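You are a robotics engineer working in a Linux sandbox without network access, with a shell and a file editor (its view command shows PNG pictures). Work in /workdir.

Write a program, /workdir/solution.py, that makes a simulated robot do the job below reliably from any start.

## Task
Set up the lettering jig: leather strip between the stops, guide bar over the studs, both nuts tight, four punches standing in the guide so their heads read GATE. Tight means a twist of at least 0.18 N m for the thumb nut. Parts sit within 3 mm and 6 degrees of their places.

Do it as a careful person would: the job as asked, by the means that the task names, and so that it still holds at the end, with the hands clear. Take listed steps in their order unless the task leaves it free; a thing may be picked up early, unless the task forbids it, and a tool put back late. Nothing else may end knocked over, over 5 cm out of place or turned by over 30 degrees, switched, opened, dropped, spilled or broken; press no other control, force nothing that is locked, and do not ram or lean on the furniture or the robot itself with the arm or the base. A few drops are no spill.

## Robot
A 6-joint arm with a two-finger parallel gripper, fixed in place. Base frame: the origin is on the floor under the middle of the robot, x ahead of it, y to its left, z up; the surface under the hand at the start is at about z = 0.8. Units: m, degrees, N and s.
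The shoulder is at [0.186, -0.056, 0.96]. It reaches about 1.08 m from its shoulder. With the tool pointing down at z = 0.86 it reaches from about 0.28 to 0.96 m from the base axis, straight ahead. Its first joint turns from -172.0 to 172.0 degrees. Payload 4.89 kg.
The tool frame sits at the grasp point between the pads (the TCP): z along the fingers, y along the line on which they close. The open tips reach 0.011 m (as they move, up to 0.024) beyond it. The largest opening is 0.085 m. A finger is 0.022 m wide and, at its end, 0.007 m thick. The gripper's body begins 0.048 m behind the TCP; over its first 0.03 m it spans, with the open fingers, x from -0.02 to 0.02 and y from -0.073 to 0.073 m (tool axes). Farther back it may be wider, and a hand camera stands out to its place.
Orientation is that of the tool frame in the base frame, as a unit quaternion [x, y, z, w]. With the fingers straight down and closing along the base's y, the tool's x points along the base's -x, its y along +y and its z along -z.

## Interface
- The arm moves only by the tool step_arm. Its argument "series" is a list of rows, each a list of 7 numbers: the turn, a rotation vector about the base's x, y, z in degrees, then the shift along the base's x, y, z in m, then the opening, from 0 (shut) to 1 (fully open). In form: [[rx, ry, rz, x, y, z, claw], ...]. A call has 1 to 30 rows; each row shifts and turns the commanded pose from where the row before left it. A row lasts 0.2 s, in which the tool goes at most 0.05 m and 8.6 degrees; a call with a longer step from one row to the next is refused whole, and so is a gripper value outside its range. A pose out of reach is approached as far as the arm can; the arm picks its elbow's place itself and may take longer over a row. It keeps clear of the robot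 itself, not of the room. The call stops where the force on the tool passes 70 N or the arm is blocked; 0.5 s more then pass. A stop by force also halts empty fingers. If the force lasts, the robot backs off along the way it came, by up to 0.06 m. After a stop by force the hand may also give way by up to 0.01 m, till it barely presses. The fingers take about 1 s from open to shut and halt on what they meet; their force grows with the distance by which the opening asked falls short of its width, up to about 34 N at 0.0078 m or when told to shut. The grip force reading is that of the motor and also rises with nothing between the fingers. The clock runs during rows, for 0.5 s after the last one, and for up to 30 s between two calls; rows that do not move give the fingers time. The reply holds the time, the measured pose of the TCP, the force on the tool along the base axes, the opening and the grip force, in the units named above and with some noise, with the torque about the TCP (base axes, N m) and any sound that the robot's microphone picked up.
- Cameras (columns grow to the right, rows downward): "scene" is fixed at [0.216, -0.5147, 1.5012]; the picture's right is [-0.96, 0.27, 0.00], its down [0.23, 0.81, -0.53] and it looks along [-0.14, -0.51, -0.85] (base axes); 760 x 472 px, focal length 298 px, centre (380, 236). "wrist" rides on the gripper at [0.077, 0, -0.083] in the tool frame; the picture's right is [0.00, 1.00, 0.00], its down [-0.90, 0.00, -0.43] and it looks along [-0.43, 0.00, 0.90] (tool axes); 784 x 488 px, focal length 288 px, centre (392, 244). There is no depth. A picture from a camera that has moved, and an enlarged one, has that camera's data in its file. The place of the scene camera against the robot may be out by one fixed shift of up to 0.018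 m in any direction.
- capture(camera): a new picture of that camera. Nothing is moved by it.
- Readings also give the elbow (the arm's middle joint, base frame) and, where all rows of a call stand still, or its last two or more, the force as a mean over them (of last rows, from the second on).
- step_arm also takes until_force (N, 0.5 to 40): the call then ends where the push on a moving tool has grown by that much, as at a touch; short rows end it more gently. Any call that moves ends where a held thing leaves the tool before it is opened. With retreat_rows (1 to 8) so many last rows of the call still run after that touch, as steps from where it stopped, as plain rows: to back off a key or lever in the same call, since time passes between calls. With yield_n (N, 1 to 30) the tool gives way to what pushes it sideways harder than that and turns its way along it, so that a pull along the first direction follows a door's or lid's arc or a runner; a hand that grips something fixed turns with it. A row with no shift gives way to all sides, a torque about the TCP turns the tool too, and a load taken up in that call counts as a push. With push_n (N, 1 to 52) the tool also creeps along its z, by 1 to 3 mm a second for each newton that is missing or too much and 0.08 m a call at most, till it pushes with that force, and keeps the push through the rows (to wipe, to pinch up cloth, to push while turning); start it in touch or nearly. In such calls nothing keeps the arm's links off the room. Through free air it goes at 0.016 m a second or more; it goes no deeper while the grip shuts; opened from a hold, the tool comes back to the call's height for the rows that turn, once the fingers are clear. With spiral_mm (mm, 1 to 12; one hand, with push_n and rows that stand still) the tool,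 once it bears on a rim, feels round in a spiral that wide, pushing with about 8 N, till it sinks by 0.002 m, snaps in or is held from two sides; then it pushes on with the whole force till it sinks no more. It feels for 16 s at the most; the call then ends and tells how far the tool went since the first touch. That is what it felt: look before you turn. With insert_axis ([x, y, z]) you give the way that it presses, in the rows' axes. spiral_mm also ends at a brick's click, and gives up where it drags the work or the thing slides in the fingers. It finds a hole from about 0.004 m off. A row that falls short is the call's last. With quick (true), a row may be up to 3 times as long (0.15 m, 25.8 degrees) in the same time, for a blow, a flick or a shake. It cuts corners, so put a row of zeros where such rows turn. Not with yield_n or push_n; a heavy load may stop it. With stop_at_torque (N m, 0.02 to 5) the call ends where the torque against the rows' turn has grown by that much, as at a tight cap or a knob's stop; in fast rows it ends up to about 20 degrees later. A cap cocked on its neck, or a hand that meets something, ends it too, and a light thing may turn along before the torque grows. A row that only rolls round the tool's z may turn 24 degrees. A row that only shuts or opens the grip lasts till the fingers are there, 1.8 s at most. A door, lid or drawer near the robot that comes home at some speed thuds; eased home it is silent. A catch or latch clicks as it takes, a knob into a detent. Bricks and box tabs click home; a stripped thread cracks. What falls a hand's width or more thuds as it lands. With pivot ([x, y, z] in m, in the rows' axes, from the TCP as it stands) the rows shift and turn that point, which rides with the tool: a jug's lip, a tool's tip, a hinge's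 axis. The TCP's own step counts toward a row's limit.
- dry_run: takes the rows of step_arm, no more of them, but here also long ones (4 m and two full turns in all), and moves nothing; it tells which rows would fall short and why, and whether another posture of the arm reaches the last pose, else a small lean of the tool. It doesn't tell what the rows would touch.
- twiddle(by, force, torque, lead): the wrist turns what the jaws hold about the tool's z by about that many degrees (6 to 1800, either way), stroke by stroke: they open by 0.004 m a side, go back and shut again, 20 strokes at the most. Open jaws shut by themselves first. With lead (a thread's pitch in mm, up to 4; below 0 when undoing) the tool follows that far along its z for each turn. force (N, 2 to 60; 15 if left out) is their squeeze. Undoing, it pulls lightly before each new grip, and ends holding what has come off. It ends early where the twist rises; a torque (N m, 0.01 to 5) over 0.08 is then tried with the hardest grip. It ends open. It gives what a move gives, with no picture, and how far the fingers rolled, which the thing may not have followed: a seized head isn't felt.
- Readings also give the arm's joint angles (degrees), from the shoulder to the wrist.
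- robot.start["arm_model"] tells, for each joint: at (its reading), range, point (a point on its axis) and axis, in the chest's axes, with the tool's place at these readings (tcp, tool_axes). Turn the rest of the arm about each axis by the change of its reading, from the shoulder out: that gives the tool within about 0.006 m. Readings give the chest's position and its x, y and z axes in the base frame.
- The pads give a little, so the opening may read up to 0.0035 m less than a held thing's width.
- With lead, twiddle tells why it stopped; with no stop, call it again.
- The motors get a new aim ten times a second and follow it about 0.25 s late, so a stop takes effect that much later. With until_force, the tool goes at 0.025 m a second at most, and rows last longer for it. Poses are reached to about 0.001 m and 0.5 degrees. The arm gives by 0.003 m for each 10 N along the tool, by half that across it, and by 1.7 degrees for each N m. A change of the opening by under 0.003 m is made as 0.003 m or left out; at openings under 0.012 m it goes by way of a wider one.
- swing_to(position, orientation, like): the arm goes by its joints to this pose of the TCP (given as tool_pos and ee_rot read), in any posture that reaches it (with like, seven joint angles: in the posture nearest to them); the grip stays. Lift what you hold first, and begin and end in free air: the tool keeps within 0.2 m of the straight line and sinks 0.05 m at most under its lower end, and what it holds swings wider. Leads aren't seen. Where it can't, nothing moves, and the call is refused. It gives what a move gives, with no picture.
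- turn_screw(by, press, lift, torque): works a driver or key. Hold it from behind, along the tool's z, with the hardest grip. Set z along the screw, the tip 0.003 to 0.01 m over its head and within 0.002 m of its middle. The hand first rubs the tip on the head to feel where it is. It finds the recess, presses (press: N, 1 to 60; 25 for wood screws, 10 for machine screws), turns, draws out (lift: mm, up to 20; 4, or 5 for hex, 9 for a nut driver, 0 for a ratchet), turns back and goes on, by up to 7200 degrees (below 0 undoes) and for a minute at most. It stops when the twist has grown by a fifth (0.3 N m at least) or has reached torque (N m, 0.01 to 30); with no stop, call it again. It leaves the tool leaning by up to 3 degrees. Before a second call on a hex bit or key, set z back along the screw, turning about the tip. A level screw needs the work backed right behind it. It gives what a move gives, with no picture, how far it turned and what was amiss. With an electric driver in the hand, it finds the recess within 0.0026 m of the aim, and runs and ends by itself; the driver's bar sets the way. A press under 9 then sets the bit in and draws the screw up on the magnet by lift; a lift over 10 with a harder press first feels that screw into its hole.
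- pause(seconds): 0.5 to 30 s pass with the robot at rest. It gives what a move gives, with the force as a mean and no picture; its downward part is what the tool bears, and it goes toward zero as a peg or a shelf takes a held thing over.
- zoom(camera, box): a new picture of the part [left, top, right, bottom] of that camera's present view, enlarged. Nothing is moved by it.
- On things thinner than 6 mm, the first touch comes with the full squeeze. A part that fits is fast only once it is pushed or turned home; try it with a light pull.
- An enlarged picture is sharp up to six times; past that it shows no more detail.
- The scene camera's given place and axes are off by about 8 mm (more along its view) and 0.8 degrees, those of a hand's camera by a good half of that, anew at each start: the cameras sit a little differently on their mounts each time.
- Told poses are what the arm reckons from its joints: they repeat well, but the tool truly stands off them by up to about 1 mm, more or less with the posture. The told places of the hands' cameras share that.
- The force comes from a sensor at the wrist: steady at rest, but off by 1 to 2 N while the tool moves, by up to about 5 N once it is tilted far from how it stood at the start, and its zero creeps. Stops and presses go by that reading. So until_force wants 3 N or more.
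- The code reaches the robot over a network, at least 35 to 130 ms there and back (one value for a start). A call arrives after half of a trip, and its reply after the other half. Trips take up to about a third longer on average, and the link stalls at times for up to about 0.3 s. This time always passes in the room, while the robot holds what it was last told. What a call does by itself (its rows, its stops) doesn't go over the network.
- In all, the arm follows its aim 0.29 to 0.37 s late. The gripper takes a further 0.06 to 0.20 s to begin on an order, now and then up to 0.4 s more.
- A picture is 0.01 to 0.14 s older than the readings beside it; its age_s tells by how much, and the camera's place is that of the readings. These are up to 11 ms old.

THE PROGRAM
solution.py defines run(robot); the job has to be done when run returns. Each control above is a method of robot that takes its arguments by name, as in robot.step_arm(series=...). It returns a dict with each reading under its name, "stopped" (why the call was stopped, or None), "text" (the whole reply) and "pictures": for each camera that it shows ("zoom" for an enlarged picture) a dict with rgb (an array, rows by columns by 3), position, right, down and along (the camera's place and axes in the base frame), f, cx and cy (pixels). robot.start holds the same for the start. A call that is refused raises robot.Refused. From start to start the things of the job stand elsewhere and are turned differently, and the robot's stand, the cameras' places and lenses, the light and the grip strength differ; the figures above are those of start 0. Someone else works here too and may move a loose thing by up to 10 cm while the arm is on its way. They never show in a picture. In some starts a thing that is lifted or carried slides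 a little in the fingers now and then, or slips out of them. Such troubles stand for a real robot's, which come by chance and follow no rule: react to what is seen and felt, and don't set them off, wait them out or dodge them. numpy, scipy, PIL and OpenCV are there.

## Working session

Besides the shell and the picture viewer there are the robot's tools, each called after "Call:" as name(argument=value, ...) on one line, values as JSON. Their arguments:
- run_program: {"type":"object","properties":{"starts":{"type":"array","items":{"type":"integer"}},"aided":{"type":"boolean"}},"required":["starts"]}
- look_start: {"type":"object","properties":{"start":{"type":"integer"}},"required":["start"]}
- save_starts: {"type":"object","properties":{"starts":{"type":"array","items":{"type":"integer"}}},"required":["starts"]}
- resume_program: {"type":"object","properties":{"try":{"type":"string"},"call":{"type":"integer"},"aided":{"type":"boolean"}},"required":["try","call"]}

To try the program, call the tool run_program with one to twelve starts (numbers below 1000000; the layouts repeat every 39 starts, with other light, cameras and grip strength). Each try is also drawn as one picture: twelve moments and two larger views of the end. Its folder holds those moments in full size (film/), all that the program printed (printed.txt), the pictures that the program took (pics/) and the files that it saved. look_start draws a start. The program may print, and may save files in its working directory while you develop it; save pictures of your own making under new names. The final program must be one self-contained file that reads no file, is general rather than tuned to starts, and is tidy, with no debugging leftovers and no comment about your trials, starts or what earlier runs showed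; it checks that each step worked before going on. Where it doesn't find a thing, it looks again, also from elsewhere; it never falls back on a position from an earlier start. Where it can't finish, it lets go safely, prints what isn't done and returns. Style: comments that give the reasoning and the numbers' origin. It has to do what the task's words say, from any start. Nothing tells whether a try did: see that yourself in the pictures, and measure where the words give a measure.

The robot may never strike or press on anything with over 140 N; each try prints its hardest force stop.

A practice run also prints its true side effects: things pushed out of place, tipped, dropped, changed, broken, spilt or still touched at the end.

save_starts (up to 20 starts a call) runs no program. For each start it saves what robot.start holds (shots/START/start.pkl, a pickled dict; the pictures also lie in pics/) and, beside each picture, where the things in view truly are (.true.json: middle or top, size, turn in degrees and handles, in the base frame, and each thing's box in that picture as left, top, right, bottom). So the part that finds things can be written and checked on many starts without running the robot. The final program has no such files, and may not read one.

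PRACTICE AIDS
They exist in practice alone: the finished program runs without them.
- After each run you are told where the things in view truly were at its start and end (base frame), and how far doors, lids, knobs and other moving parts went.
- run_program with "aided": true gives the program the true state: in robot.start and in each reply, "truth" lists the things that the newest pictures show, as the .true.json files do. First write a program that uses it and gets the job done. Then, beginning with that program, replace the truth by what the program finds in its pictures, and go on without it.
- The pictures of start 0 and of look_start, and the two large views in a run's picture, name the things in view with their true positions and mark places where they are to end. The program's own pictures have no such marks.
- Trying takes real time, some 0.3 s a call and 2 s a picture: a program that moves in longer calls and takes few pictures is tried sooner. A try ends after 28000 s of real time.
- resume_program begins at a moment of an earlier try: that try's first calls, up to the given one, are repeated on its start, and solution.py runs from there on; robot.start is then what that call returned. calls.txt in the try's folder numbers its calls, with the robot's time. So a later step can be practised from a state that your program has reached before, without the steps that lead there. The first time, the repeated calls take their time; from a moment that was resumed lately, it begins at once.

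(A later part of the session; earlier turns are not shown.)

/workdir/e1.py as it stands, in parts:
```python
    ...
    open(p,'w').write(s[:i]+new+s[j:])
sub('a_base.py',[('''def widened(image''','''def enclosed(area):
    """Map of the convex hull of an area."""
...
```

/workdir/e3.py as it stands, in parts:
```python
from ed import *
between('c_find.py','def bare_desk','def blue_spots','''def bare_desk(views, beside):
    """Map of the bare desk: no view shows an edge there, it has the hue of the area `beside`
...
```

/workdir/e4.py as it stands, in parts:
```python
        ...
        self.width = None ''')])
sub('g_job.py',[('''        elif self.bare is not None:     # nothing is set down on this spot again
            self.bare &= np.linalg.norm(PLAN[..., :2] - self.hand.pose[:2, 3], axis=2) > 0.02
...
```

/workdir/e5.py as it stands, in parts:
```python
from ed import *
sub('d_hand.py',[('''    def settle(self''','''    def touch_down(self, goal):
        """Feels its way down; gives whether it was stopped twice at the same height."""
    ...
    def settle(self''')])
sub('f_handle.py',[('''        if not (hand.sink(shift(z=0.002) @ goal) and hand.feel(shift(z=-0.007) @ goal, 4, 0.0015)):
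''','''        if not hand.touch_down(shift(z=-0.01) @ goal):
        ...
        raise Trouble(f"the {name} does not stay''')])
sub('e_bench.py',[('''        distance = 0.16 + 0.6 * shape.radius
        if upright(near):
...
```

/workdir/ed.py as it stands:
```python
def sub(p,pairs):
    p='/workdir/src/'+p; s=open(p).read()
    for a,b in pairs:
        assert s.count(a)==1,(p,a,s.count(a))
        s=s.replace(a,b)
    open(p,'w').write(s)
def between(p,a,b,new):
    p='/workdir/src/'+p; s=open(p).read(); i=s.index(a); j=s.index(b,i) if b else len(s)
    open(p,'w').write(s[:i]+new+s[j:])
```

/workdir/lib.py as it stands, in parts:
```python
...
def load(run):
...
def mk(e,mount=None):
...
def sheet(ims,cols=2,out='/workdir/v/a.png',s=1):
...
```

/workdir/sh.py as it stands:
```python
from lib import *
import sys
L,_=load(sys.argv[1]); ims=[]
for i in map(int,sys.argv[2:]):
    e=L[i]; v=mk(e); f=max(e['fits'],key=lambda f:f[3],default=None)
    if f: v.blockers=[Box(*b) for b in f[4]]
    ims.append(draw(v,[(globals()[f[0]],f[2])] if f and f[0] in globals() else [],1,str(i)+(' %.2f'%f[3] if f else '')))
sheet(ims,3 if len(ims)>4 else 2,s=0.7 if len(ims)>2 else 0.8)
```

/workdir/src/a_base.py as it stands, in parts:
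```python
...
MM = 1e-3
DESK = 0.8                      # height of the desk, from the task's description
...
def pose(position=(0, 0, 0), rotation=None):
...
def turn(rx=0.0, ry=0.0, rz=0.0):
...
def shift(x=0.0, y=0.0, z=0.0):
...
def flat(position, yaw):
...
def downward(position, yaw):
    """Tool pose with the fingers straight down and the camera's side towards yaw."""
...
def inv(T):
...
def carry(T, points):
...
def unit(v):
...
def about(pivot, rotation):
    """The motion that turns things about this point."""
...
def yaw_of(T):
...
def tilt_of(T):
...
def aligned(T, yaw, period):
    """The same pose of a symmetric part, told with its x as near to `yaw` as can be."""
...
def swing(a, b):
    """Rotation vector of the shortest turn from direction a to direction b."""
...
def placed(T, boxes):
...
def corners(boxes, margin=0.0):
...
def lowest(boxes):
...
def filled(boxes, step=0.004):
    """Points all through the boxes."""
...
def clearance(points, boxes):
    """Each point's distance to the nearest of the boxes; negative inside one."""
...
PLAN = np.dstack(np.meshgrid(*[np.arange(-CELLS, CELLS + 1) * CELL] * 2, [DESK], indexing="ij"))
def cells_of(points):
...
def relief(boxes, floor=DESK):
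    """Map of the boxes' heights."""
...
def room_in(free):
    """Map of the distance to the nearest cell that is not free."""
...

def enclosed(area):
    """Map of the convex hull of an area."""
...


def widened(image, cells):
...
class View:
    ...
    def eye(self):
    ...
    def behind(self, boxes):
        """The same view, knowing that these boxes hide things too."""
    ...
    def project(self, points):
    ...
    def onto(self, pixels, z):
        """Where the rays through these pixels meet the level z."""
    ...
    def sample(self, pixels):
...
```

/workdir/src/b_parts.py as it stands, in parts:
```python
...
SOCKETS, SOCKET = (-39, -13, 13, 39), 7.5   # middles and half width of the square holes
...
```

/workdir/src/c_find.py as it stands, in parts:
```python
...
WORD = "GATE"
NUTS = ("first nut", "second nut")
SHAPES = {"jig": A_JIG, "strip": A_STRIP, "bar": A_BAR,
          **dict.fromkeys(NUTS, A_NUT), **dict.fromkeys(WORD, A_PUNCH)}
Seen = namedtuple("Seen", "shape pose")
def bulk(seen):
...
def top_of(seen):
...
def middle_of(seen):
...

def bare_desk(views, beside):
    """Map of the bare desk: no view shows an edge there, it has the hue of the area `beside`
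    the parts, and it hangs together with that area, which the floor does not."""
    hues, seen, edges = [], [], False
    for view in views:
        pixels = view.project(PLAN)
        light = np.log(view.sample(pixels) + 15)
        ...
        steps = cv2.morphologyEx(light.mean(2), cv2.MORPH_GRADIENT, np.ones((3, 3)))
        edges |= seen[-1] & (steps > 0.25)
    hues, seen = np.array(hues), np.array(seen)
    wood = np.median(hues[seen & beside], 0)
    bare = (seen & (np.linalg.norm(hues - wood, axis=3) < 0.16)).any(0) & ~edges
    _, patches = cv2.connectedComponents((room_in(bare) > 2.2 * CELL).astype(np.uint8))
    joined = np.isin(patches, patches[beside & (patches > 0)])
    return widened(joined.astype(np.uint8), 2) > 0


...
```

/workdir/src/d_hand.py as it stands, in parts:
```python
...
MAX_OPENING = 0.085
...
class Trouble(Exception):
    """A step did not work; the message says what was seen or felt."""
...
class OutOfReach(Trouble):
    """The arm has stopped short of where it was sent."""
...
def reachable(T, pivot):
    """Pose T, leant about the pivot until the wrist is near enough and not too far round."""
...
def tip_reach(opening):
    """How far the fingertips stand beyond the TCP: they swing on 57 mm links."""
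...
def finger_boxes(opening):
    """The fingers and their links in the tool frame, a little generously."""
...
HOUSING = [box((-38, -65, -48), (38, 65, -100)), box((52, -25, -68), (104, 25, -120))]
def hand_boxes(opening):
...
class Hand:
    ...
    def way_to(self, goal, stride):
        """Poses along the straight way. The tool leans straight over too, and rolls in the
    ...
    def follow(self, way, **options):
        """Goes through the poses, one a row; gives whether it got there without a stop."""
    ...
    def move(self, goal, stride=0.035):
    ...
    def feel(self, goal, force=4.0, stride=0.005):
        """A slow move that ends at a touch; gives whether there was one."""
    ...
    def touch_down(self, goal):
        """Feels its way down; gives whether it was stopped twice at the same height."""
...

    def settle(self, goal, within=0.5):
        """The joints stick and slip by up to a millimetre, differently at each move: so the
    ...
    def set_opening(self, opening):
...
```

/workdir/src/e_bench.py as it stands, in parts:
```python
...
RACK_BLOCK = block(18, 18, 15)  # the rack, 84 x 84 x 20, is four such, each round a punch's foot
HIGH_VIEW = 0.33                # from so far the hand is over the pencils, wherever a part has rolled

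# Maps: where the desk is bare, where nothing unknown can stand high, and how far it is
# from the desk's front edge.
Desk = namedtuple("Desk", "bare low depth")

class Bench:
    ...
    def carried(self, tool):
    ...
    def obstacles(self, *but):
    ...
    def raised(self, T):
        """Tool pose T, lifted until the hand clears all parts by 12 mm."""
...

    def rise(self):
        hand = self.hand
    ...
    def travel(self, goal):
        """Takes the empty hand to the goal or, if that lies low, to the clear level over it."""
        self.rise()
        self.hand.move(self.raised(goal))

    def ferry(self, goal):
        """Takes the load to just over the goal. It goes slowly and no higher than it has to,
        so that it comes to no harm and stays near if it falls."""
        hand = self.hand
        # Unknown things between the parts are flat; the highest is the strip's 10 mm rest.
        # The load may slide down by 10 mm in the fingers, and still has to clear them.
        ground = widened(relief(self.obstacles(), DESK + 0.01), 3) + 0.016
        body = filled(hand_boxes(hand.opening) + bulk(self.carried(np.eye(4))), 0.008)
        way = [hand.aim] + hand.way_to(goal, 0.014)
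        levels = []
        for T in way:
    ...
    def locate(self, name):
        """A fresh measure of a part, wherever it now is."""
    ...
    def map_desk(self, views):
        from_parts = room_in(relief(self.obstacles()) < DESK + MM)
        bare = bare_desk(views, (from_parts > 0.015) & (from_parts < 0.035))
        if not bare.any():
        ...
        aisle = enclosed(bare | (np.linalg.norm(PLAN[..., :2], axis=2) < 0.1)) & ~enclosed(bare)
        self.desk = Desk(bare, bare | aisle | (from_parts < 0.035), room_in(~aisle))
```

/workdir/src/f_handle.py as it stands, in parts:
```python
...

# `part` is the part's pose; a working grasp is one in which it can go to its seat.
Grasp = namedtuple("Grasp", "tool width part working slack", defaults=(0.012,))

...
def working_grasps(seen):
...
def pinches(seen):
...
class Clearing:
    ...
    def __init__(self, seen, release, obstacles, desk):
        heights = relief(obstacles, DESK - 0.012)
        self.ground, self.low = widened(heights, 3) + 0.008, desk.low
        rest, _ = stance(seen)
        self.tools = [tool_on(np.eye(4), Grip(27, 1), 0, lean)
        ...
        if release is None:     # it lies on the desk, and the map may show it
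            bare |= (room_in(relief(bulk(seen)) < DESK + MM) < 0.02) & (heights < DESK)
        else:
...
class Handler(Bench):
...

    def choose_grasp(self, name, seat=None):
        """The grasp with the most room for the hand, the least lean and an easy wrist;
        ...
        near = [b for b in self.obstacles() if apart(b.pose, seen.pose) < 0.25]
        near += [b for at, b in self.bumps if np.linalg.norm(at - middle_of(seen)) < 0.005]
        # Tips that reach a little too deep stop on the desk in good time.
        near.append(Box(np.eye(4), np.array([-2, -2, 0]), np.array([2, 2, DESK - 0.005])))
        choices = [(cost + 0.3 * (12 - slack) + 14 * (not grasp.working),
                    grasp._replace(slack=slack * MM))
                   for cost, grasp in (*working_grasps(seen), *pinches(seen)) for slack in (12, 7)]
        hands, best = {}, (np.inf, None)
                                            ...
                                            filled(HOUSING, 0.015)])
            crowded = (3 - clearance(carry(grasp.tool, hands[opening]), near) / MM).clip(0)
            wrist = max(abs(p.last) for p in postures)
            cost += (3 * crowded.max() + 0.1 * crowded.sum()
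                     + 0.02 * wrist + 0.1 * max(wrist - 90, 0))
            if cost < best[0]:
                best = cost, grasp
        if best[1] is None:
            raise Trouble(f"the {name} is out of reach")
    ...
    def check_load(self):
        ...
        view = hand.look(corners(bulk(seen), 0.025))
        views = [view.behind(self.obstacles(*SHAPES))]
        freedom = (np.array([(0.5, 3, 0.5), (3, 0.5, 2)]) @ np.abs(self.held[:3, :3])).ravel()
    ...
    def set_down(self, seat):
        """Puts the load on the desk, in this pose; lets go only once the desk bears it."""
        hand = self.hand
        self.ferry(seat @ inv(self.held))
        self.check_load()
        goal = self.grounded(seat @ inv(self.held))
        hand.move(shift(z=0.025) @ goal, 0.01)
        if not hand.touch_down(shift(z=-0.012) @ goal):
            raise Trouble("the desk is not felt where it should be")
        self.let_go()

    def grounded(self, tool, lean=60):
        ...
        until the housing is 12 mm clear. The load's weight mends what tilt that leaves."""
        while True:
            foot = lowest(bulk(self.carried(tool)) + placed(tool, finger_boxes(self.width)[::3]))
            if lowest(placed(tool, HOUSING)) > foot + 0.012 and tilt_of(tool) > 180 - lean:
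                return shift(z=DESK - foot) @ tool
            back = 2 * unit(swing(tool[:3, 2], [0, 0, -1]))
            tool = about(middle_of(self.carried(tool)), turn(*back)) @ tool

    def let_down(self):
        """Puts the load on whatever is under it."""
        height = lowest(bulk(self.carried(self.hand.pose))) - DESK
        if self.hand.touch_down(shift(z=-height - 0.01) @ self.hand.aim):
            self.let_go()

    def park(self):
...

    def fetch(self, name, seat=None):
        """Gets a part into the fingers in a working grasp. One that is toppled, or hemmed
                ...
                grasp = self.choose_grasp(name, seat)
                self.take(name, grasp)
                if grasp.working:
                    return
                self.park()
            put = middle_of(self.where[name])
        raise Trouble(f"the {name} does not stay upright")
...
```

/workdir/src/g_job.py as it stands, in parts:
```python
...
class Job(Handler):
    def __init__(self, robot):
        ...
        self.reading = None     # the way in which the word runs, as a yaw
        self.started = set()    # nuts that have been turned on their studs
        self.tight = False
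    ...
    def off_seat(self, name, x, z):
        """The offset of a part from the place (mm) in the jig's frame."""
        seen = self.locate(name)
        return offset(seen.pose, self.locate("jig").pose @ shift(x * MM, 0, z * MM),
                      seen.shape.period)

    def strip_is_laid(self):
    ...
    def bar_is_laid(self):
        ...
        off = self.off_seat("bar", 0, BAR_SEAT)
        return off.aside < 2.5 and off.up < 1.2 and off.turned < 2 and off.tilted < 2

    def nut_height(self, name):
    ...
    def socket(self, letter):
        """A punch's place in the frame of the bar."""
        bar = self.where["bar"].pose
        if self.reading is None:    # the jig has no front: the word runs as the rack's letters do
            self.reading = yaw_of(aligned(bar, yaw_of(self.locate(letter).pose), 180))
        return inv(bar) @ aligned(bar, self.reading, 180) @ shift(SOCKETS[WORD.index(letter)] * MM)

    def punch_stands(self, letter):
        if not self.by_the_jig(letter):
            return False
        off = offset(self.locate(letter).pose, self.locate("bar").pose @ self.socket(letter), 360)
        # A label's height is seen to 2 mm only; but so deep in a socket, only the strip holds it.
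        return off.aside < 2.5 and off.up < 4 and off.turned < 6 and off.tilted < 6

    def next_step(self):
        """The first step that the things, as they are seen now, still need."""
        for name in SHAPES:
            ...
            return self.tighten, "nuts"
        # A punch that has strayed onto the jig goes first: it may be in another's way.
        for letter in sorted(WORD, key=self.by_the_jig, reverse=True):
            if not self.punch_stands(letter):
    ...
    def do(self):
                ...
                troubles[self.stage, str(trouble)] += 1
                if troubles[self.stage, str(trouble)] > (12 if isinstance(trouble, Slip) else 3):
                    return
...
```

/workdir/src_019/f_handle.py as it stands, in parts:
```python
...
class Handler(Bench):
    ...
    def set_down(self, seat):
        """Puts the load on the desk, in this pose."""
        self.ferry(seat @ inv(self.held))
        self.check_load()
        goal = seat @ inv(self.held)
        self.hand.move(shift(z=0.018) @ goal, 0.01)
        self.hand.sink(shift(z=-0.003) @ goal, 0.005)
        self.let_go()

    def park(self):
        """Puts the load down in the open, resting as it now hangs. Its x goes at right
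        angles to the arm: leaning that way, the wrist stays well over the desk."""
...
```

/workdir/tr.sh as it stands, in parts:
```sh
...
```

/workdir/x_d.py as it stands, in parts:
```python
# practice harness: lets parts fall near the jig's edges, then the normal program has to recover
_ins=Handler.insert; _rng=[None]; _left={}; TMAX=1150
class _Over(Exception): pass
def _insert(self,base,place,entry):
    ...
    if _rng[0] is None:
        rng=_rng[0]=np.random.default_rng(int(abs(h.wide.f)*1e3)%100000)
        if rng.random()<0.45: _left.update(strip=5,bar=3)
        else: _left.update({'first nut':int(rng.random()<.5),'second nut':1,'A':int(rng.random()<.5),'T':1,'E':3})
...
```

```bash
cd /workdir && X='refit\|letter\|offset' ./tr.sh 028_start10 20 400 | grep -v "A_JIG\|A_PUNCH\|A_NUT" | head -50; python3 - <<'P'
from lib import *
L,T0=load('028_start10')
print(len(L))
for t in T0: 
    if 'strip' in t['name'] or 'rest' in t['name']: print(t)
for i,e in enumerate(L):
    for t in e['truth'] or []:
        if t['name']=='leather strip' and i%4==0: print(i,e['tag'],t['centre'],t['yaw'],t['tilt'])
P
```

```text
 22.0 meas [8] A_STRIP OK [368.0 355.3 798.8 y170.1 t4.7] s0.81 150 d0.8
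 37.7 == lay_strip strip
 43.8 meas [19, 20] A_STRIP NO [367.5 355.3 804.2 y169.5 t2.6] s0.64 300 d0.5
 43.8 search strip
 43.8 rummage strip [0.37 0.36 0.8 ]
 52.5 fallen [21, 22, 23] A_STRIP OK [366.9 356.1 808.3 y169.7 t26.5] s0.88 450
 52.5 fallen [21, 22, 23] A_STRIP OK [366.8 356.1 808.3 y-10.3 t26.5] s0.88 450
 52.5 fallen [21, 22, 23] A_STRIP OK [367.2 355.3 805.5 y169.7 t13.3] s0.76 450
 52.5 fallen [21, 22, 23] A_STRIP OK [366.7 357.4 810.6 y-10.3 t14.5] s0.80 450
 52.5 fallen [21, 22, 23] A_STRIP OK [367.1 357.0 809.0 y170.9 t7.5] s0.74 450
 63.4 fallen [24, 25, 26] A_STRIP OK [366.8 356.1 808.4 y-10.4 t26.4] s0.86 450
 79.8 stop: r13: touch [374.1 355.9 832.1 y170.0 t179.8] [0.5, 0.0, 1.5] w42.4
 80.8 stop: r1: touch [374.3 355.5 832.1 y170.0 t179.8] [0.1, -0.4, 0.7] w42.4
 80.8 !! the fingers met something on the way down ['lay_strip', 'fetch', 'take', 'reach_down'] [374.3 355.5 832.1 y170.0 t179.8]
 88.5 == lay_strip strip
 97.6 fallen [32, 33, 34] A_STRIP NO [368.0 356.8 808.0 y-12.0 t23.3] s0.46 450
 97.6 search strip
 97.6 rummage strip [0.37 0.36 0.81]
 105.4 fallen [35, 36, 37] A_STRIP OK [368.5 360.9 806.8 y-5.6 t25.1] s0.89 450
 105.4 fallen [35, 36, 37] A_STRIP OK [368.4 362.3 808.8 y-5.5 t13.5] s0.79 450
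 105.4 fallen [35, 36, 37] A_STRIP OK [368.5 362.6 809.3 y-5.6 t9.8] s0.77 450
 105.4 fallen [35, 36, 37] A_STRIP OK [368.4 362.1 803.4 y172.9 t24.6] s0.73 450
 116.2 fallen [38, 39, 40] A_STRIP OK [368.6 361.1 806.2 y-5.6 t24.8] s0.84 450
 132.8 stop: r13: touch [369.2 362.0 831.7 y173.8 t179.9] [0.3, -0.1, 1.2] w43.3
 133.8 stop: r1: touch [369.1 362.1 831.8 y173.8 t179.9] [0.4, -0.1, 1.2] w43.3
 133.8 !! the fingers met something on the way down ['lay_strip', 'fetch', 'take', 'reach_down'] [369.1 362.1 831.8 y173.8 t179.9]
 141.5 == lay_strip strip
 150.6 fallen [46, 47, 48] A_STRIP OK [368.7 361.2 806.1 y-5.5 t24.5] s0.84 450
 160.2 stop: r13: touch [399.2 359.4 831.6 y174.2 t179.7] [0.1, 0.1, 1.4] w43.3
 161.2 stop: r1: touch [399.0 359.1 831.6 y174.2 t179.9] [0.4, -0.2, 0.7] w43.3
 161.2 !! the fingers met something on the way down ['lay_strip', 'fetch', 'take', 'reach_down'] [399.0 359.1 831.6 y174.2 t179.9]
 169.2 == lay_strip strip
 178.3 fallen [51, 52, 53] A_STRIP OK [368.7 361.6 805.9 y-5.6 t24.0] s0.85 450
 189.1 stop: r13: touch [338.5 366.5 831.8 y173.7 t179.6] [0.0, 0.3, 1.3] w43.3
 190.1 stop: r1: touch [338.5 366.4 831.8 y173.8 t179.8] [-0.2, -0.4, 0.7] w43.3
 190.1 !! the fingers met something on the way down ['lay_strip', 'fetch', 'take', 'reach_down'] [338.5 366.4 831.8 y173.8 t179.8]
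54
{'name': 'leather strip', 'centre': [0.367, 0.358, 0.81], 'size': [0.105, 0.031, 0.004], 'yaw': 170.0, 'tilt': 25, 'foot_top_z': [0.8, 0.821]}
{'name': 'wooden rest', 'centre': [0.365, 0.334, 0.805], 'size': [0.084, 0.04, 0.01], 'yaw': -6.0, 'tilt': 0, 'foot_top_z': [0.8, 0.81]}
0 find_bar [0.367, 0.358, 0.81] 170.0 25
4 calibrate [0.367, 0.358, 0.81] 170.0 25
8 spot [0.367, 0.358, 0.81] 170.0 25
12 spot [0.367, 0.358, 0.81] 170.0 25
16 survey [0.367, 0.358, 0.81] 170.0 25
20 look_round [0.367, 0.358, 0.81] 170.0 25
24 look_round [0.367, 0.358, 0.81] 170.0 25
28 survey [0.367, 0.358, 0.81] 170.0 25
32 look_round [0.369, 0.363, 0.808] 174.0 23
36 look_round [0.369, 0.363, 0.808] 174.0 23
40 look_round [0.369, 0.363, 0.808] 174.0 23
44 look_round [0.369, 0.363, 0.808] 174.0 23
48 look_round [0.369, 0.363, 0.808] 174.0 23
52 look_round [0.369, 0.363, 0.808] 174.0 22
```

```bash
cd /workdir && ls shots | tr '\n' ' '; python3 - <<'P'
import glob,json,os
for d in sorted(glob.glob('shots/*'),key=lambda s:int(s.split('/')[1])):
    fs=glob.glob(d+'/**/*.true.json',recursive=True); out=set()
    for f in fs:
        j=json.load(open(f)); th=j if isinstance(j,list) else j.get('things',j)
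        for t in th:
            if t.get('tilt',0)>1: out.add((t['name'],t['tilt']))
            if t['name']=='leather strip' and abs(t['centre'][2]-.812)>.001: out.add(('strip z',t['centre'][2]))
    if out: print(d,out)
P
grep -m2 A_STRIP runs/02[56]_start10/dev.txt | cut -c1-140; python3 sh.py 028_start10 24 25 26 28
```

```text
0 1 10 11 12 13 14 15 16 17 18 19 2 20 21 22 23 24 25 26 27 28 29 3 30 31 32 33 34 35 36 37 38 4 5 6 7 8 9 shots/4 {('strip z', 0.802)}
shots/10 {('strip z', 0.81), ('leather strip', 25)}
runs/025_start10/dev.txt:  22.2   meas [8] A_STRIP OK [368.0 355.4 800.0 y170.1 t5.2] s0.85 150 d2.0
runs/026_start10/dev.txt:  22.0   meas [8] A_STRIP OK [368.1 355.5 798.8 y170.1 t4.5] s0.81 150 d1.5
```

View /workdir/v/a.png

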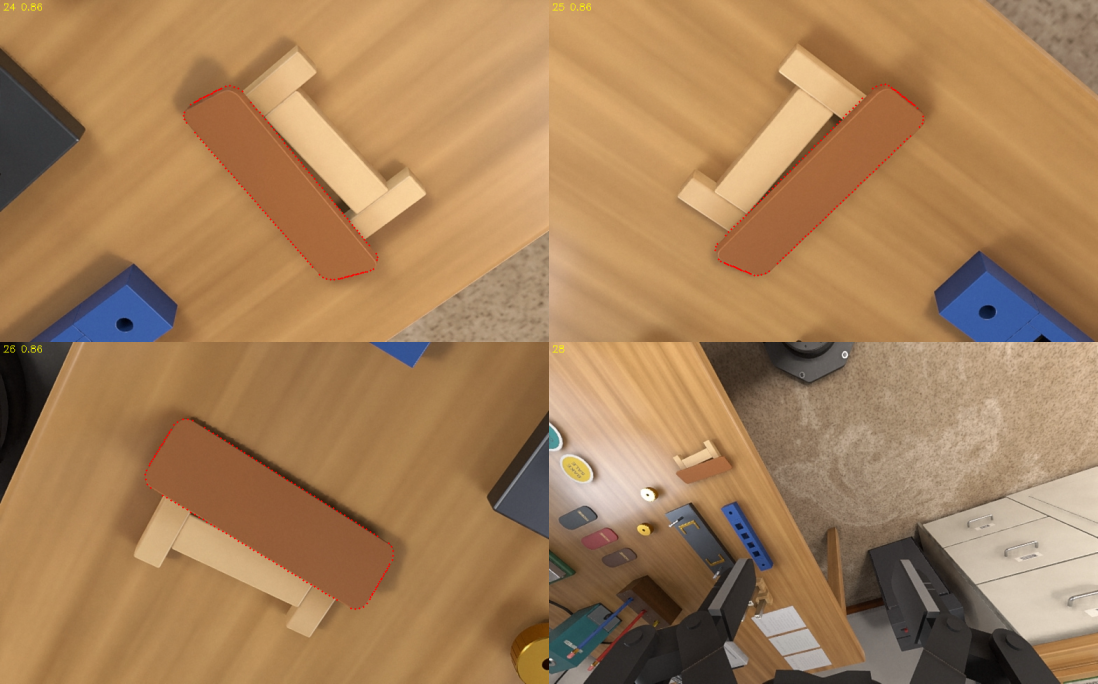

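```bash
cd /workdir && cp -r src src_028 && cat > /tmp/e.py <<'P'
from ed import *
sub('d_hand.py',[
('''    def settle(self, goal, within=0.5):''','''    def wipe(self, goal, force):
        """Goes slowly to the goal, pressing on what is under the fingers."""
        self.follow(self.way_to(goal, 0.002), push_n=force)
        self.aim = self.pose

    def settle(self, goal, within=0.5):''')])
sub('e_bench.py',[
('''HIGH_VIEW = 0.33                # from so far the hand is over the pencils, wherever a part has rolled

# Maps: where the desk is bare, where nothing unknown can stand high, and how far it is
# from the desk's front edge.
Desk = namedtuple("Desk", "bare low depth")''','''PENCILS = DESK + 0.2            # the hand is over them at this height ...
HIGH_VIEW = 0.33                # ... and so when it looks at the desk from this far

# Maps: where the desk is bare, where nothing unknown can stand high, where the pencils and
# machines may stand, and how far it is from the desk's front edge.
Desk = namedtuple("Desk", "bare low tall depth")'''),
('''        """Takes the empty hand to the goal or, if that lies low, to the clear level over it."""
        self.rise()
        self.hand.move(self.raised(goal))
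''','''        """Takes the empty hand to the goal or, if that lies low, to the clear level over it.
        Near the tall things it goes over them, and comes down by feel."""
        hand, goal = self.hand, self.raised(goal)
        self.rise()
        if any(map(self.among_tall, hand.way_to(goal, 0.03))):
            for T in hand.aim, goal:
                climb = max(PENCILS - lowest(placed(T, hand_boxes(hand.opening))), 0)
                hand.move(self.raised(shift(z=climb) @ T))
            if hand.feel(goal):
                hand.move(shift(z=0.02) @ hand.aim)
                raise OutOfReach("something tall is in the hand's way")
        hand.move(goal)
'''),
('''    def rise(self):''','''    def among_tall(self, T):
        """The share of the hand that might meet the tall things at tool pose T."""
        points = corners(placed(T, hand_boxes(MAX_OPENING)))
        return np.mean(self.desk.tall[cells_of(points)] & (points[:, 2] < PENCILS)) if self.desk else 0

    def rise(self):'''),
('''        ground = widened(relief(self.obstacles(), DESK + 0.01), 3) + 0.016
        body = filled(hand_boxes(hand.opening) + bulk(self.carried(np.eye(4))), 0.008)
''','''        ground = widened(relief(self.obstacles(), DESK + 0.01), 3) + 0.016
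        ground[self.desk.tall] = PENCILS
        body = filled(hand_boxes(hand.opening) + bulk(self.carried(np.eye(4))), 0.008)
'''),
('''        self.desk = Desk(bare, bare | aisle | (from_parts < 0.035), room_in(~aisle))''',
'''        low, depth = bare | aisle | (from_parts < 0.035), room_in(~aisle)
        # The pencils stand some 0.42 m from the edge.
        self.desk = Desk(bare, low, ~bare & (depth > 0.37), depth)'''),
])
sub('f_handle.py',[
('''# `part` is the part's pose; a working grasp is one in which it can go to its seat.
Grasp = namedtuple("Grasp", "tool width part working slack", defaults=(0.012,))''',
'''# `part` is the part's pose; a working grasp is one in which it can go to its seat. The hand
# opens by `slack` more than the width, and has `room` to the nearest thing.
Grasp = namedtuple("Grasp", "tool width part working slack room", defaults=(0.012, 0.0))'''),
('''        near += [b for at, b in self.bumps if np.linalg.norm(at - middle_of(seen)) < 0.005]
''','''        near += self.bumps_by(seen)
'''),
('''    def choose_grasp(self, name, seat=None):''','''    def bumps_by(self, seen):
        return [b for at, b in self.bumps if np.linalg.norm(at - middle_of(seen)) < 0.008]

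    def choose_grasp(self, name, seat=None):'''),
('''        choices = [(cost + 0.3 * (12 - slack) + 14 * (not grasp.working),
                    grasp._replace(slack=slack * MM))
                   for cost, grasp in (*working_grasps(seen), *pinches(seen)) for slack in (12, 7)]''',
'''        choices = [(cost + 0.3 * (12 - slack) + 14 * (not working),
                    grasp._replace(working=working, slack=slack * MM))
                   for cost, grasp in (*working_grasps(seen), *pinches(seen))
                   for working in {grasp.working, False} for slack in (12, 7)]'''),
('''            crowded = (3 - clearance(carry(grasp.tool, hands[opening]), near) / MM).clip(0)
''','''            room = clearance(carry(grasp.tool, hands[opening]), near)
            crowded = (3 - room / MM).clip(0)
'''),
('''                best = cost, grasp
''','''                best = cost, grasp._replace(room=room.min())
'''),
('''        views = [view.behind(self.obstacles(*SHAPES))]''','''        views = [view.behind(self.obstacles())]'''),
('''        """Puts the load on the desk, in this pose; lets go only once the desk bears it."""
        hand = self.hand
        self.ferry(seat @ inv(self.held))
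        self.check_load()
        goal = self.grounded(seat @ inv(self.held))
        hand.move(shift(z=0.025) @ goal, 0.01)
        if not hand.touch_down(shift(z=-0.012) @ goal):
            raise Trouble("the desk is not felt where it should be")
        self.let_go()
''','''        """Puts the load on the desk, in this pose."""
        self.ferry(seat @ inv(self.held))
        self.check_load()
        self.hand.move(shift(z=0.025) @ self.grounded(seat @ inv(self.held)), 0.01)
        self.let_down()

    def foot(self, tool):
        """How high the load's or the fingertips' lowest point is at this tool pose."""
        return lowest(bulk(self.carried(tool)) + placed(tool, finger_boxes(self.width)[::3]))
'''),
('''        while True:
            foot = lowest(bulk(self.carried(tool)) + placed(tool, finger_boxes(self.width)[::3]))
            if lowest(placed(tool, HOUSING)) > foot + 0.012 and tilt_of(tool) > 180 - lean:
                return shift(z=DESK - foot) @ tool
            back = 2 * unit(swing(tool[:3, 2], [0, 0, -1]))
            tool = about(middle_of(self.carried(tool)), turn(*back)) @ tool
''','''        while lowest(placed(tool, HOUSING)) < self.foot(tool) + 0.012 or tilt_of(tool) < 180 - lean:
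            back = 2 * unit(swing(tool[:3, 2], [0, 0, -1]))
            tool = about(middle_of(self.carried(tool)), turn(*back)) @ tool
        return shift(z=DESK - self.foot(tool)) @ tool
'''),
('''        """Puts the load on whatever is under it."""
        height = lowest(bulk(self.carried(self.hand.pose))) - DESK
        if self.hand.touch_down(shift(z=-height - 0.01) @ self.hand.aim):
            self.let_go()
''','''        """Puts the load on whatever is under it; lets go only once that bears it."""
        hand = self.hand
        goal = shift(z=DESK - self.foot(hand.aim)) @ hand.aim
        if not hand.touch_down(shift(z=-0.012) @ goal):
            # In a weak grip the desk pushes the load up unfelt; the picture tells if it has.
            self.held = inv(hand.pose) @ goal @ self.held
            self.check_load()
            if self.foot(hand.pose) < DESK - 0.006:
                raise Trouble("the desk is not felt where it should be")
        self.let_go()
'''),
('''    def fetch(self, name, seat=None):''','''    def drag(self, name, grasp):
        """Draws a long part that lies too close beside something for even the best grasp 4 cm
        into the open, with the shut fingertips pressed on it; gives whether it did."""
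        hand, seen = self.hand, self.where[name]
        draggable = (seen.shape.radius > 0.04 and tilt_of(seen.pose) < 45
                     and lowest(bulk(seen)) < DESK + 0.003)
        if not draggable or (grasp.room > -MM and not self.bumps_by(seen)):
            return False
        costs, body = self.clearing(name, seen).costs, filled(bulk(seen), 0.01)
        # One that leans is drawn away from what it leans on.
        way = min(map(heading, range(0, 360, 15)), key=lambda way:
                  costs[cells_of(body + 0.04 * way)].mean() - 40 * way @ seen.pose[:3, 2])
        spot = top_of(seen) + 0.004 * way
        tool = reachable(downward(spot, yaw_of(grasp.tool)) @ shift(z=-tip_reach(0)), spot)
        self.fresh -= {name, "jig"}
        self.travel(tool)
        hand.set_opening(0)
        if not hand.feel(shift(z=-0.006) @ tool):
            raise Trouble(f"the {name} is not felt where it should be")
        hand.wipe(pose(0.04 * way) @ hand.aim, 5)
        self.rise()
        self.where[name] = Seen(seen.shape, flat((*(spot + 0.036 * way)[:2], DESK), yaw_of(seen.pose)))
        return True

    def fetch(self, name, seat=None):'''),
('''                self.take(name, grasp)
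                if grasp.working:
                    return
                self.park()
''','''                if self.drag(name, grasp):
                    continue
                self.take(name, grasp)
                if grasp.working:
                    return
                self.park()
'''),
])
sub('g_job.py',[
('''        self.started = set() ''','''        self.order = WORD       # in which the punches go in
        self.started = set() '''),
('''        seen = self.locate(name)
        return offset(seen.pose, self.locate("jig").pose @ shift(x * MM, 0, z * MM),
                      seen.shape.period)
''','''        seen, jig = self.locate(name), self.locate("jig").pose
        jig = flat((*jig[:2, 3], DESK), yaw_of(jig))
        return offset(seen.pose, jig @ shift(x * MM, 0, z * MM), seen.shape.period)
'''),
('''        return off.aside < 2.5 and off.up < 1.2 and off.turned < 2 and off.tilted < 2
''','''        level = self.stage >= 2 or (off.up < 1.2 and off.tilted < 2)
        return level and off.aside < 2.5 and off.turned < 2
'''),
('''        bar = self.where["bar"].pose
        if self.reading is None:    # the jig has no front: the word runs as the rack's letters do
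            self.reading = yaw_of(aligned(bar, yaw_of(self.locate(letter).pose), 180))
        return inv(bar) @ aligned(bar, self.reading, 180) @ shift(SOCKETS[WORD.index(letter)] * MM)
''','''        if self.reading is None:
            self.plan_word(letter)
        bar = self.where["bar"].pose
        return inv(bar) @ aligned(bar, self.reading, 180) @ shift(SOCKETS[WORD.index(letter)] * MM)

    def plan_word(self, letter):
        """The jig has no front: the word is to run as the rack's letters do. It is begun at
        the end away from the camera, so that no standing punch hides the next one's foot."""
        bar = aligned(self.locate("bar").pose, yaw_of(self.locate(letter).pose), 180)
        grasp = self.choose_grasp(letter, bar)
        self.reading = yaw_of(bar)
        self.order = WORD if grasp.tool[:3, 0] @ grasp.part[:3, 0] > 0 else WORD[::-1]
'''),
('''        for letter in sorted(WORD, key=self.by_the_jig, reverse=True):''','''        for letter in sorted(self.order, key=self.by_the_jig, reverse=True):'''),
('''        # A punch that has strayed''','''        if self.reading is None:
            self.plan_word()
        # A punch that has strayed'''),
('''        if self.reading is None:
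            self.plan_word(letter)
''',''),
('''    def plan_word(self, letter):''','''    def plan_word(self):'''),
('''yaw_of(self.locate(letter).pose), 180)
        grasp = self.choose_grasp(letter, bar)''','''yaw_of(self.locate(WORD[0]).pose), 180)
        grasp = self.choose_grasp(WORD[0], bar)'''),
('''Slip) else 3)''','''Slip) else 5)'''),
])
P
python3 /tmp/e.py 2>&1 || PYTHONPATH=/workdir python3 /tmp/e.py; cat t44.py | head -60; ls runs/025_start10
```

```text
from lib import *
import time
class Fake:
    class Refused(Exception): pass
    def __init__(s):
        s.start=pickle.load(open('shots/24/start.pkl','rb')); s.T=pose(s.start['tool_pos'],Rotation.from_quat(s.start['ee_rot']).as_matrix()); s.path=[]; s.w=.085
    def step_arm(s,series,until_force=None,**k):
        st=None
        for r in series:
            assert np.linalg.norm(r[:3])<=8.6 and np.linalg.norm(r[3:6])<=.05,r
            if until_force and s.job.load and lowest(bulk(s.job.carried(s.T))+placed(s.T,finger_boxes(s.w)))<DESK-.003: st='touch';break
            s.T=pose(r[3:6])@about(s.T[:3,3],turn(*r[:3]))@s.T; s.path.append(s.T); s.w=max(r[6]*.085,s.width)
        return dict(tool_pos=s.T[:3,3],ee_rot=Rotation.from_matrix(s.T[:3,:3]).as_quat(),grip_width=s.w,stopped=st,text='')
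for d in sorted(glob.glob('runs/025*'))[:2]:
    desk,_,where,rack=pickle.load(open(d+'/survey.pkl','rb')); bare,low=desk[:2]
    bare|=(room_in(relief(bulk(Seen(A_BAR,where['bar'])))<DESK+MM)<.025)&(desk[2]>.01); where['bar']=where['jig']@shift(z=.019); where['strip']=where['jig']@shift(z=.015)
    for name,R in (('first nut',turn(ry=170)),('A',turn(ry=40)),('bar',turn(rx=90)),('strip',turn(rx=50))):
        r=Fake(); job=r.job=Job(r); job.desk,job.rack=Desk(*desk),rack; job.where={k:Seen(SHAPES[k],T) for k,T in where.items()}
        job.locate=lambda n:job.where[n]; job.check_load=lambda:None; job.find_head=lambda n:None
        def take(n,g,f=job.take): r.width=g.width; f(n,g); print('  took',ps(g.tool),g.working)
        def let_go(f=job.let_go):
            n=job.load; print('  let go',ps(r.T),ps(job.carried(r.T).pose)); f(); rest,fr=stance(job.where[n]); job.where[n]=Seen(SHAPES[n],flat((*fr[:2,3],DESK),yaw_of(fr))@SHAPES[n].rests[rest])
        job.take,job.let_go=take,let_go
        s=Seen(SHAPES[name],where['jig']@shift(y=.07)@turn(rz=10)@R); job.where[name]=Seen(s.shape,shift(z=DESK-lowest(bulk(s)))@s.pose)
        t=time.time(); job.fetch(name); print(d[-2:],name,'%.1fs'%(time.time()-t))
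calls.txt
dev.txt
film
film.png
log.pkl
pics
printed.txt
solution.py
survey.pkl
```

```bash
cd /workdir && cat > /tmp/e.py <<'P'
from ed import *
sub('f_handle.py',[('''        self.ground, self.low = widened(heights, 3) + 0.008, desk.low
''','''        self.ground, self.low = np.where(desk.tall, PENCILS, widened(heights, 3) + 0.008), desk.low
''')])
P
python3 /tmp/e.py; cat > t46.py <<'P'
from lib import *
import sys
ims=[]
class R: start=pickle.load(open('shots/24/start.pkl','rb'))
for d in sorted(glob.glob('runs/028*')):
    L,T0=pickle.load(open(d+'/log.pkl','rb'))
    views=[mk(e) for e in L if e['tag']=='survey'][:3]
    tr={}
    for e in L[:22]:
        for t in e['truth'] or []: tr[t['name'],round(t['centre'][0],2),round(t['centre'][1],2)]=t
    job=Job(R); names={'lettering jig':['jig'],'leather strip':['strip'],'guide bar':['bar'],'thumb nut':list(NUTS),'letter punch':list(WORD)}
    for t in tr.values():
        if names.get(t['name']): n=names[t['name']].pop(); job.where[n]=Seen(SHAPES[n],flat((*t['centre'][:2],t['foot_top_z'][0]),t.get('yaw',0)))
    job.map_desk(views); D=job.desk
    print(d[-7:],{n[:3]:round(float(D.depth[cells_of(s.pose[:3,3])]),2) for n,s in job.where.items() if n not in 'AT'},{t['name'][:9]:(round(float(D.depth[cells_of(np.array(t['centre']))]),2),t['foot_top_z'][1]) for t in tr.values() if t['foot_top_z'][1]>0.87})
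    im=views[0].sample(views[0].project(PLAN)); im[D.tall]=im[D.tall]*.6+[90,0,0]; im[D.bare]=im[D.bare]*.7+[0,60,0]
    i,j=cells_of(job.where['jig'].pose[:3,3]); ims.append(im[i-115:i+115,j-115:j+115].astype(np.uint8))
sheet(ims[:8],4,s=1.2)
P
python3 t46.py
```

```text
_start0 {'jig': 0.23, 'str': 0.2, 'bar': 0.11, 'E': 0.22, 'G': 0.17, 'sec': 0.34, 'fir': 0.34} {'pencil': (0.46, 0.983)}
start10 {'jig': 0.22, 'str': 0.11, 'bar': 0.12, 'E': 0.22, 'G': 0.18, 'sec': 0.25, 'fir': 0.32} {'pencil': (0.46, 0.983)}
start12 {'jig': 0.22, 'str': 0.15, 'bar': 0.06, 'E': 0.15, 'G': 0.09, 'sec': 0.15, 'fir': 0.25} {'pencil': (0.43, 0.983)}
start15 {'jig': 0.23, 'str': 0.16, 'bar': 0.1, 'E': 0.27, 'G': 0.22, 'sec': 0.24, 'fir': 0.34} {'pencil': (0.46, 0.983)}
start24 {'jig': 0.22, 'str': 0.1, 'bar': 0.1, 'E': 0.12, 'G': 0.09, 'sec': 0.2, 'fir': 0.14} {'pencil': (0.46, 0.983)}
start28 {'jig': 0.22, 'str': 0.09, 'bar': 0.07, 'E': 0.13, 'G': 0.1, 'sec': 0.35, 'fir': 0.2} {'pencil': (0.45, 0.983)}
start29 {'jig': 0.22, 'str': 0.15, 'bar': 0.07, 'E': 0.2, 'G': 0.15, 'sec': 0.34, 'fir': 0.36} {'pencil': (0.45, 0.983)}
start39 {'jig': 0.23, 'str': 0.2, 'bar': 0.1, 'E': 0.22, 'G': 0.17, 'sec': 0.34, 'fir': 0.34} {'pencil': (0.46, 0.983)}
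_start4 {'jig': 0.21, 'str': 0.15, 'bar': 0.11, 'E': 0.11, 'G': 0.07, 'sec': 0.28, 'fir': 0.24} {'pencil': (0.45, 0.983)}
start44 {'jig': 0.22, 'str': 0.12, 'bar': 0.08, 'E': 0.26, 'G': 0.2, 'sec': 0.33, 'fir': 0.24} {'pencil': (0.46, 0.983)}
start56 {'jig': 0.24, 'str': 0.09, 'bar': 0.09, 'E': 0.14, 'G': 0.1, 'sec': 0.28, 'fir': 0.26} {'pencil': (0.46, 0.983)}
_start9 {'jig': 0.23, 'str': 0.11, 'bar': 0.09, 'E': 0.23, 'G': 0.19, 'sec': 0.27, 'fir': 0.13} {'pencil': (0.46, 0.983)}
```

View /workdir/v/a.png

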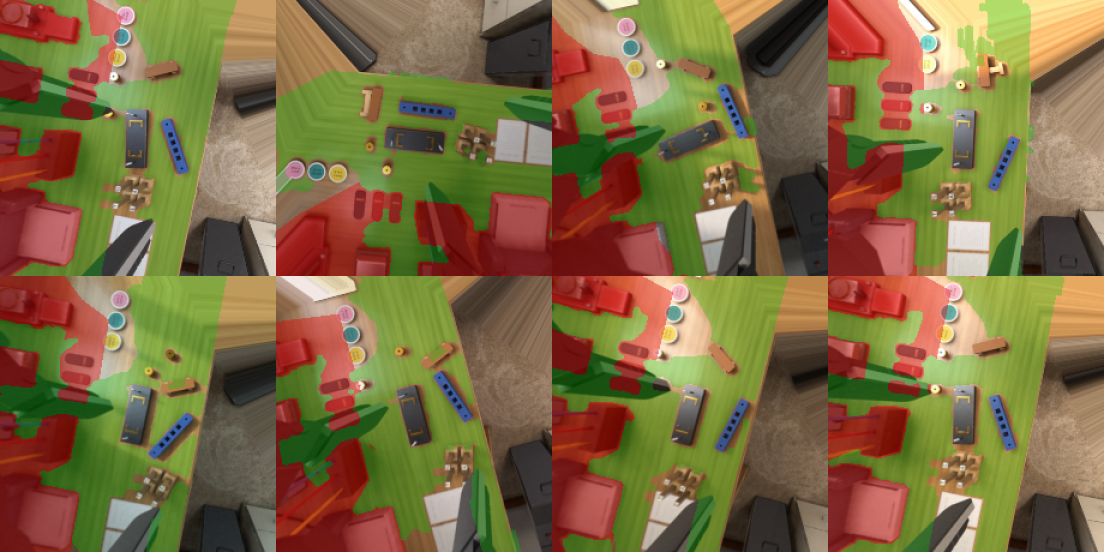

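```bash
cd /workdir && cat > /tmp/e.py <<'P'
from ed import *
sub('c_find.py',[
('''    """Map of the bare desk: no view shows an edge there, it has the hue of the area `beside`
    the parts, and it hangs together with that area, which the floor does not."""
    hues, seen, edges = [], [], False
''','''    """Map of the bare desk: no view shows an edge there, it has the hue of the area `beside`
    the parts, and it hangs together with that area, which the floor does not.
    Also a map of where nothing stands higher than a punch, as a view shows wood past it."""
    hues, seen, edges = [], [], []
'''),
('''        edges |= seen[-1] & (steps > 0.25)
    hues, seen = np.array(hues), np.array(seen)
    wood = np.median(hues[seen & beside], 0)
    bare = (seen & (np.linalg.norm(hues - wood, axis=3) < 0.16)).any(0) & ~edges
''','''        edges.append(seen[-1] & (steps > 0.25))
    hues, seen, edges = np.array(hues), np.array(seen), np.array(edges)
    wood = seen & (np.linalg.norm(hues - np.median(hues[seen & beside], 0), axis=3) < 0.16)
    bare = wood.any(0) & ~edges.any(0)
    overlooked = [room_in(plain)[cells_of(view.onto(view.project(PLAN + [0, 0, z]), DESK))] > 0.01
                  for view, plain in zip(views, wood & ~edges) for z in np.linspace(0, 0.07, 4)]
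'''),
('''    return widened(joined.astype(np.uint8), 2) > 0
''','''    return widened(joined.astype(np.uint8), 2) > 0, np.any(overlooked, 0)
''')])
sub('e_bench.py',[('''        bare = bare_desk(''','''        bare, overlooked = bare_desk('''),
('''~bare & (depth > 0.37)''','''~overlooked & (depth > 0.37)''')])
P
python3 /tmp/e.py; sed -i 's/^    print(d/    0 and print(d/; s/ims\[:8\],4,s=1.2/ims,4,s=1.15/' t46.py; time python3 t46.py
```

```text
real	0m11.288s
user	0m14.553s
sys	0m0.802s
```

View /workdir/v/a.png

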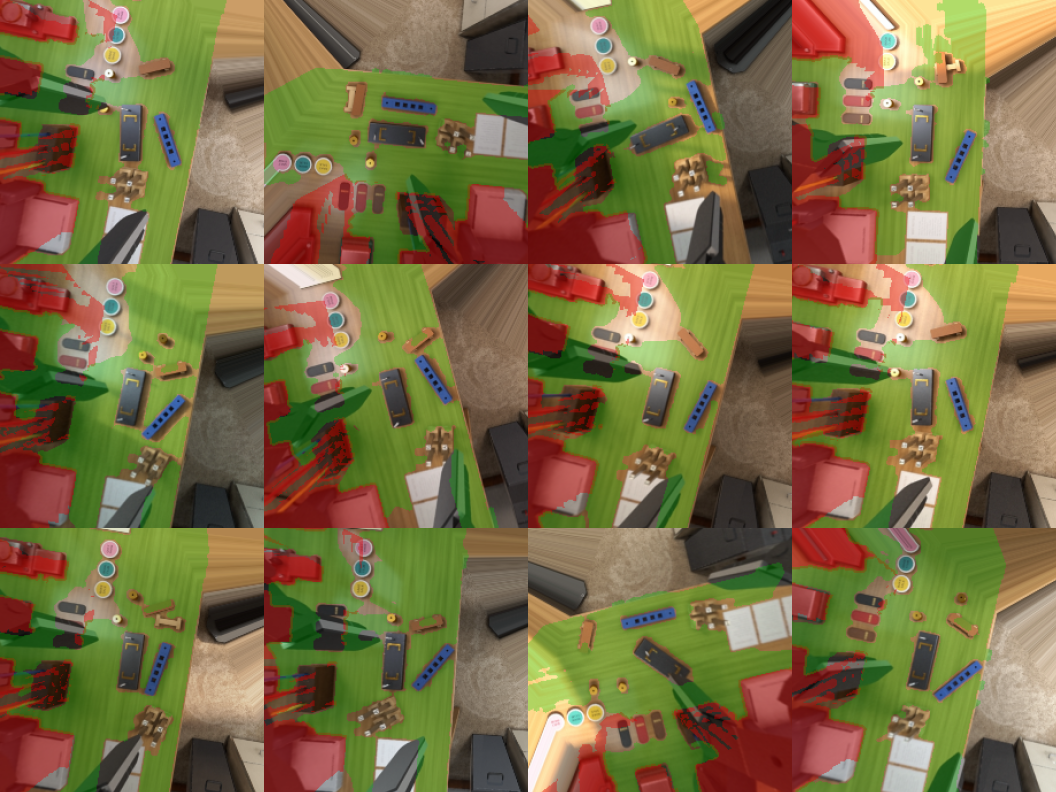

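```bash
cd /workdir && cat > /tmp/e.py <<'P'
from ed import *
sub('c_find.py',[('''    return widened(joined.astype(np.uint8), 2) > 0, np.any(overlooked, 0)
''','''    return (widened(joined.astype(np.uint8), 2) > 0,
            cv2.medianBlur(np.any(overlooked, 0).astype(np.uint8), 11) > 0)
''')])
sub('e_bench.py',[('''        ground[self.desk.tall] = PENCILS
''','''        # Where the hand now is, nothing tall can be.
        ground[self.desk.tall & (beside(placed(hand.aim, hand_boxes(MAX_OPENING))) > 0.01)] = PENCILS
'''),
('''        from_parts = room_in(relief(self.obstacles()) < DESK + MM)''','''        from_parts = beside(self.obstacles())'''),
('''        points = corners(placed(T, hand_boxes(MAX_OPENING)))
        return np.mean(self.desk.tall[cells_of(points)] & (points[:, 2] < PENCILS)) if self.desk else 0
''','''        points = filled(placed(T, hand_boxes(self.hand.opening)), 0.03)
        return np.mean(self.desk.tall[cells_of(points)] & (points[:, 2] < PENCILS))
'''),
('''        if any(map(self.among_tall''','''        if self.desk and any(map(self.among_tall''')])
sub('a_base.py',[('''def enclosed(area):''','''def beside(boxes):
    """Map of the distance from the boxes, seen from above."""
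    return room_in(relief(boxes) < DESK + MM)


def enclosed(area):''')])
sub('c_find.py',[('def bare_desk(views, beside)','def bare_desk(views, sample)'),
('''it has the hue of the area `beside`
    the parts, and it hangs together with that area, which the floor does not.''','''it has the hue of the `sample`
    area, and it hangs together with that area, which the floor does not.'''),
('hues[seen & beside]','hues[seen & sample]'),('patches[beside &','patches[sample &')])
sub('f_handle.py',[('(room_in(relief(bulk(seen)) < DESK + MM) < 0.02)','(beside(bulk(seen)) < 0.02)'),
('''            cost += (3 * crowded.max() + 0.1 * crowded.sum()
''','''            cost += (3 * crowded.max() + 0.1 * crowded.sum() + 20 * self.among_tall(grasp.tool)
''')])
P
python3 /tmp/e.py; cat > /tmp/p.py <<'P'
s=open('/workdir/x_d.py').read()
s=s.replace("if rng.random()<0.45: _left.update(strip=5,bar=3)","if SCEN==0: _left.update(strip=5,bar=3)").replace("TMAX=1150","TMAX=1150; SCEN=0").replace("int(abs(h.wide.f)*1e3)%100000","int(abs(self.where['jig'].pose[:2,3]).sum()*50)+int(h.wide.f*7)")
open('/workdir/x_d.py','w').write(s)
s=open('/workdir/t44.py').read()
s=s.replace("Desk(*desk)","Desk(desk[0],desk[1],desk[2]>.42,desk[2])")
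open('/workdir/t44.py','w').write(s)
P
python3 /tmp/p.py; python3 t44.py | grep -v "^  " ; ./build.sh x_d.py
```

```text
10 first nut 1.2s
10 A 0.7s
10 bar 0.5s
10 strip 4.1s
24 first nut 1.1s
24 A 0.5s
24 bar 1.5s
24 strip 4.7s
2318 solution.py
```

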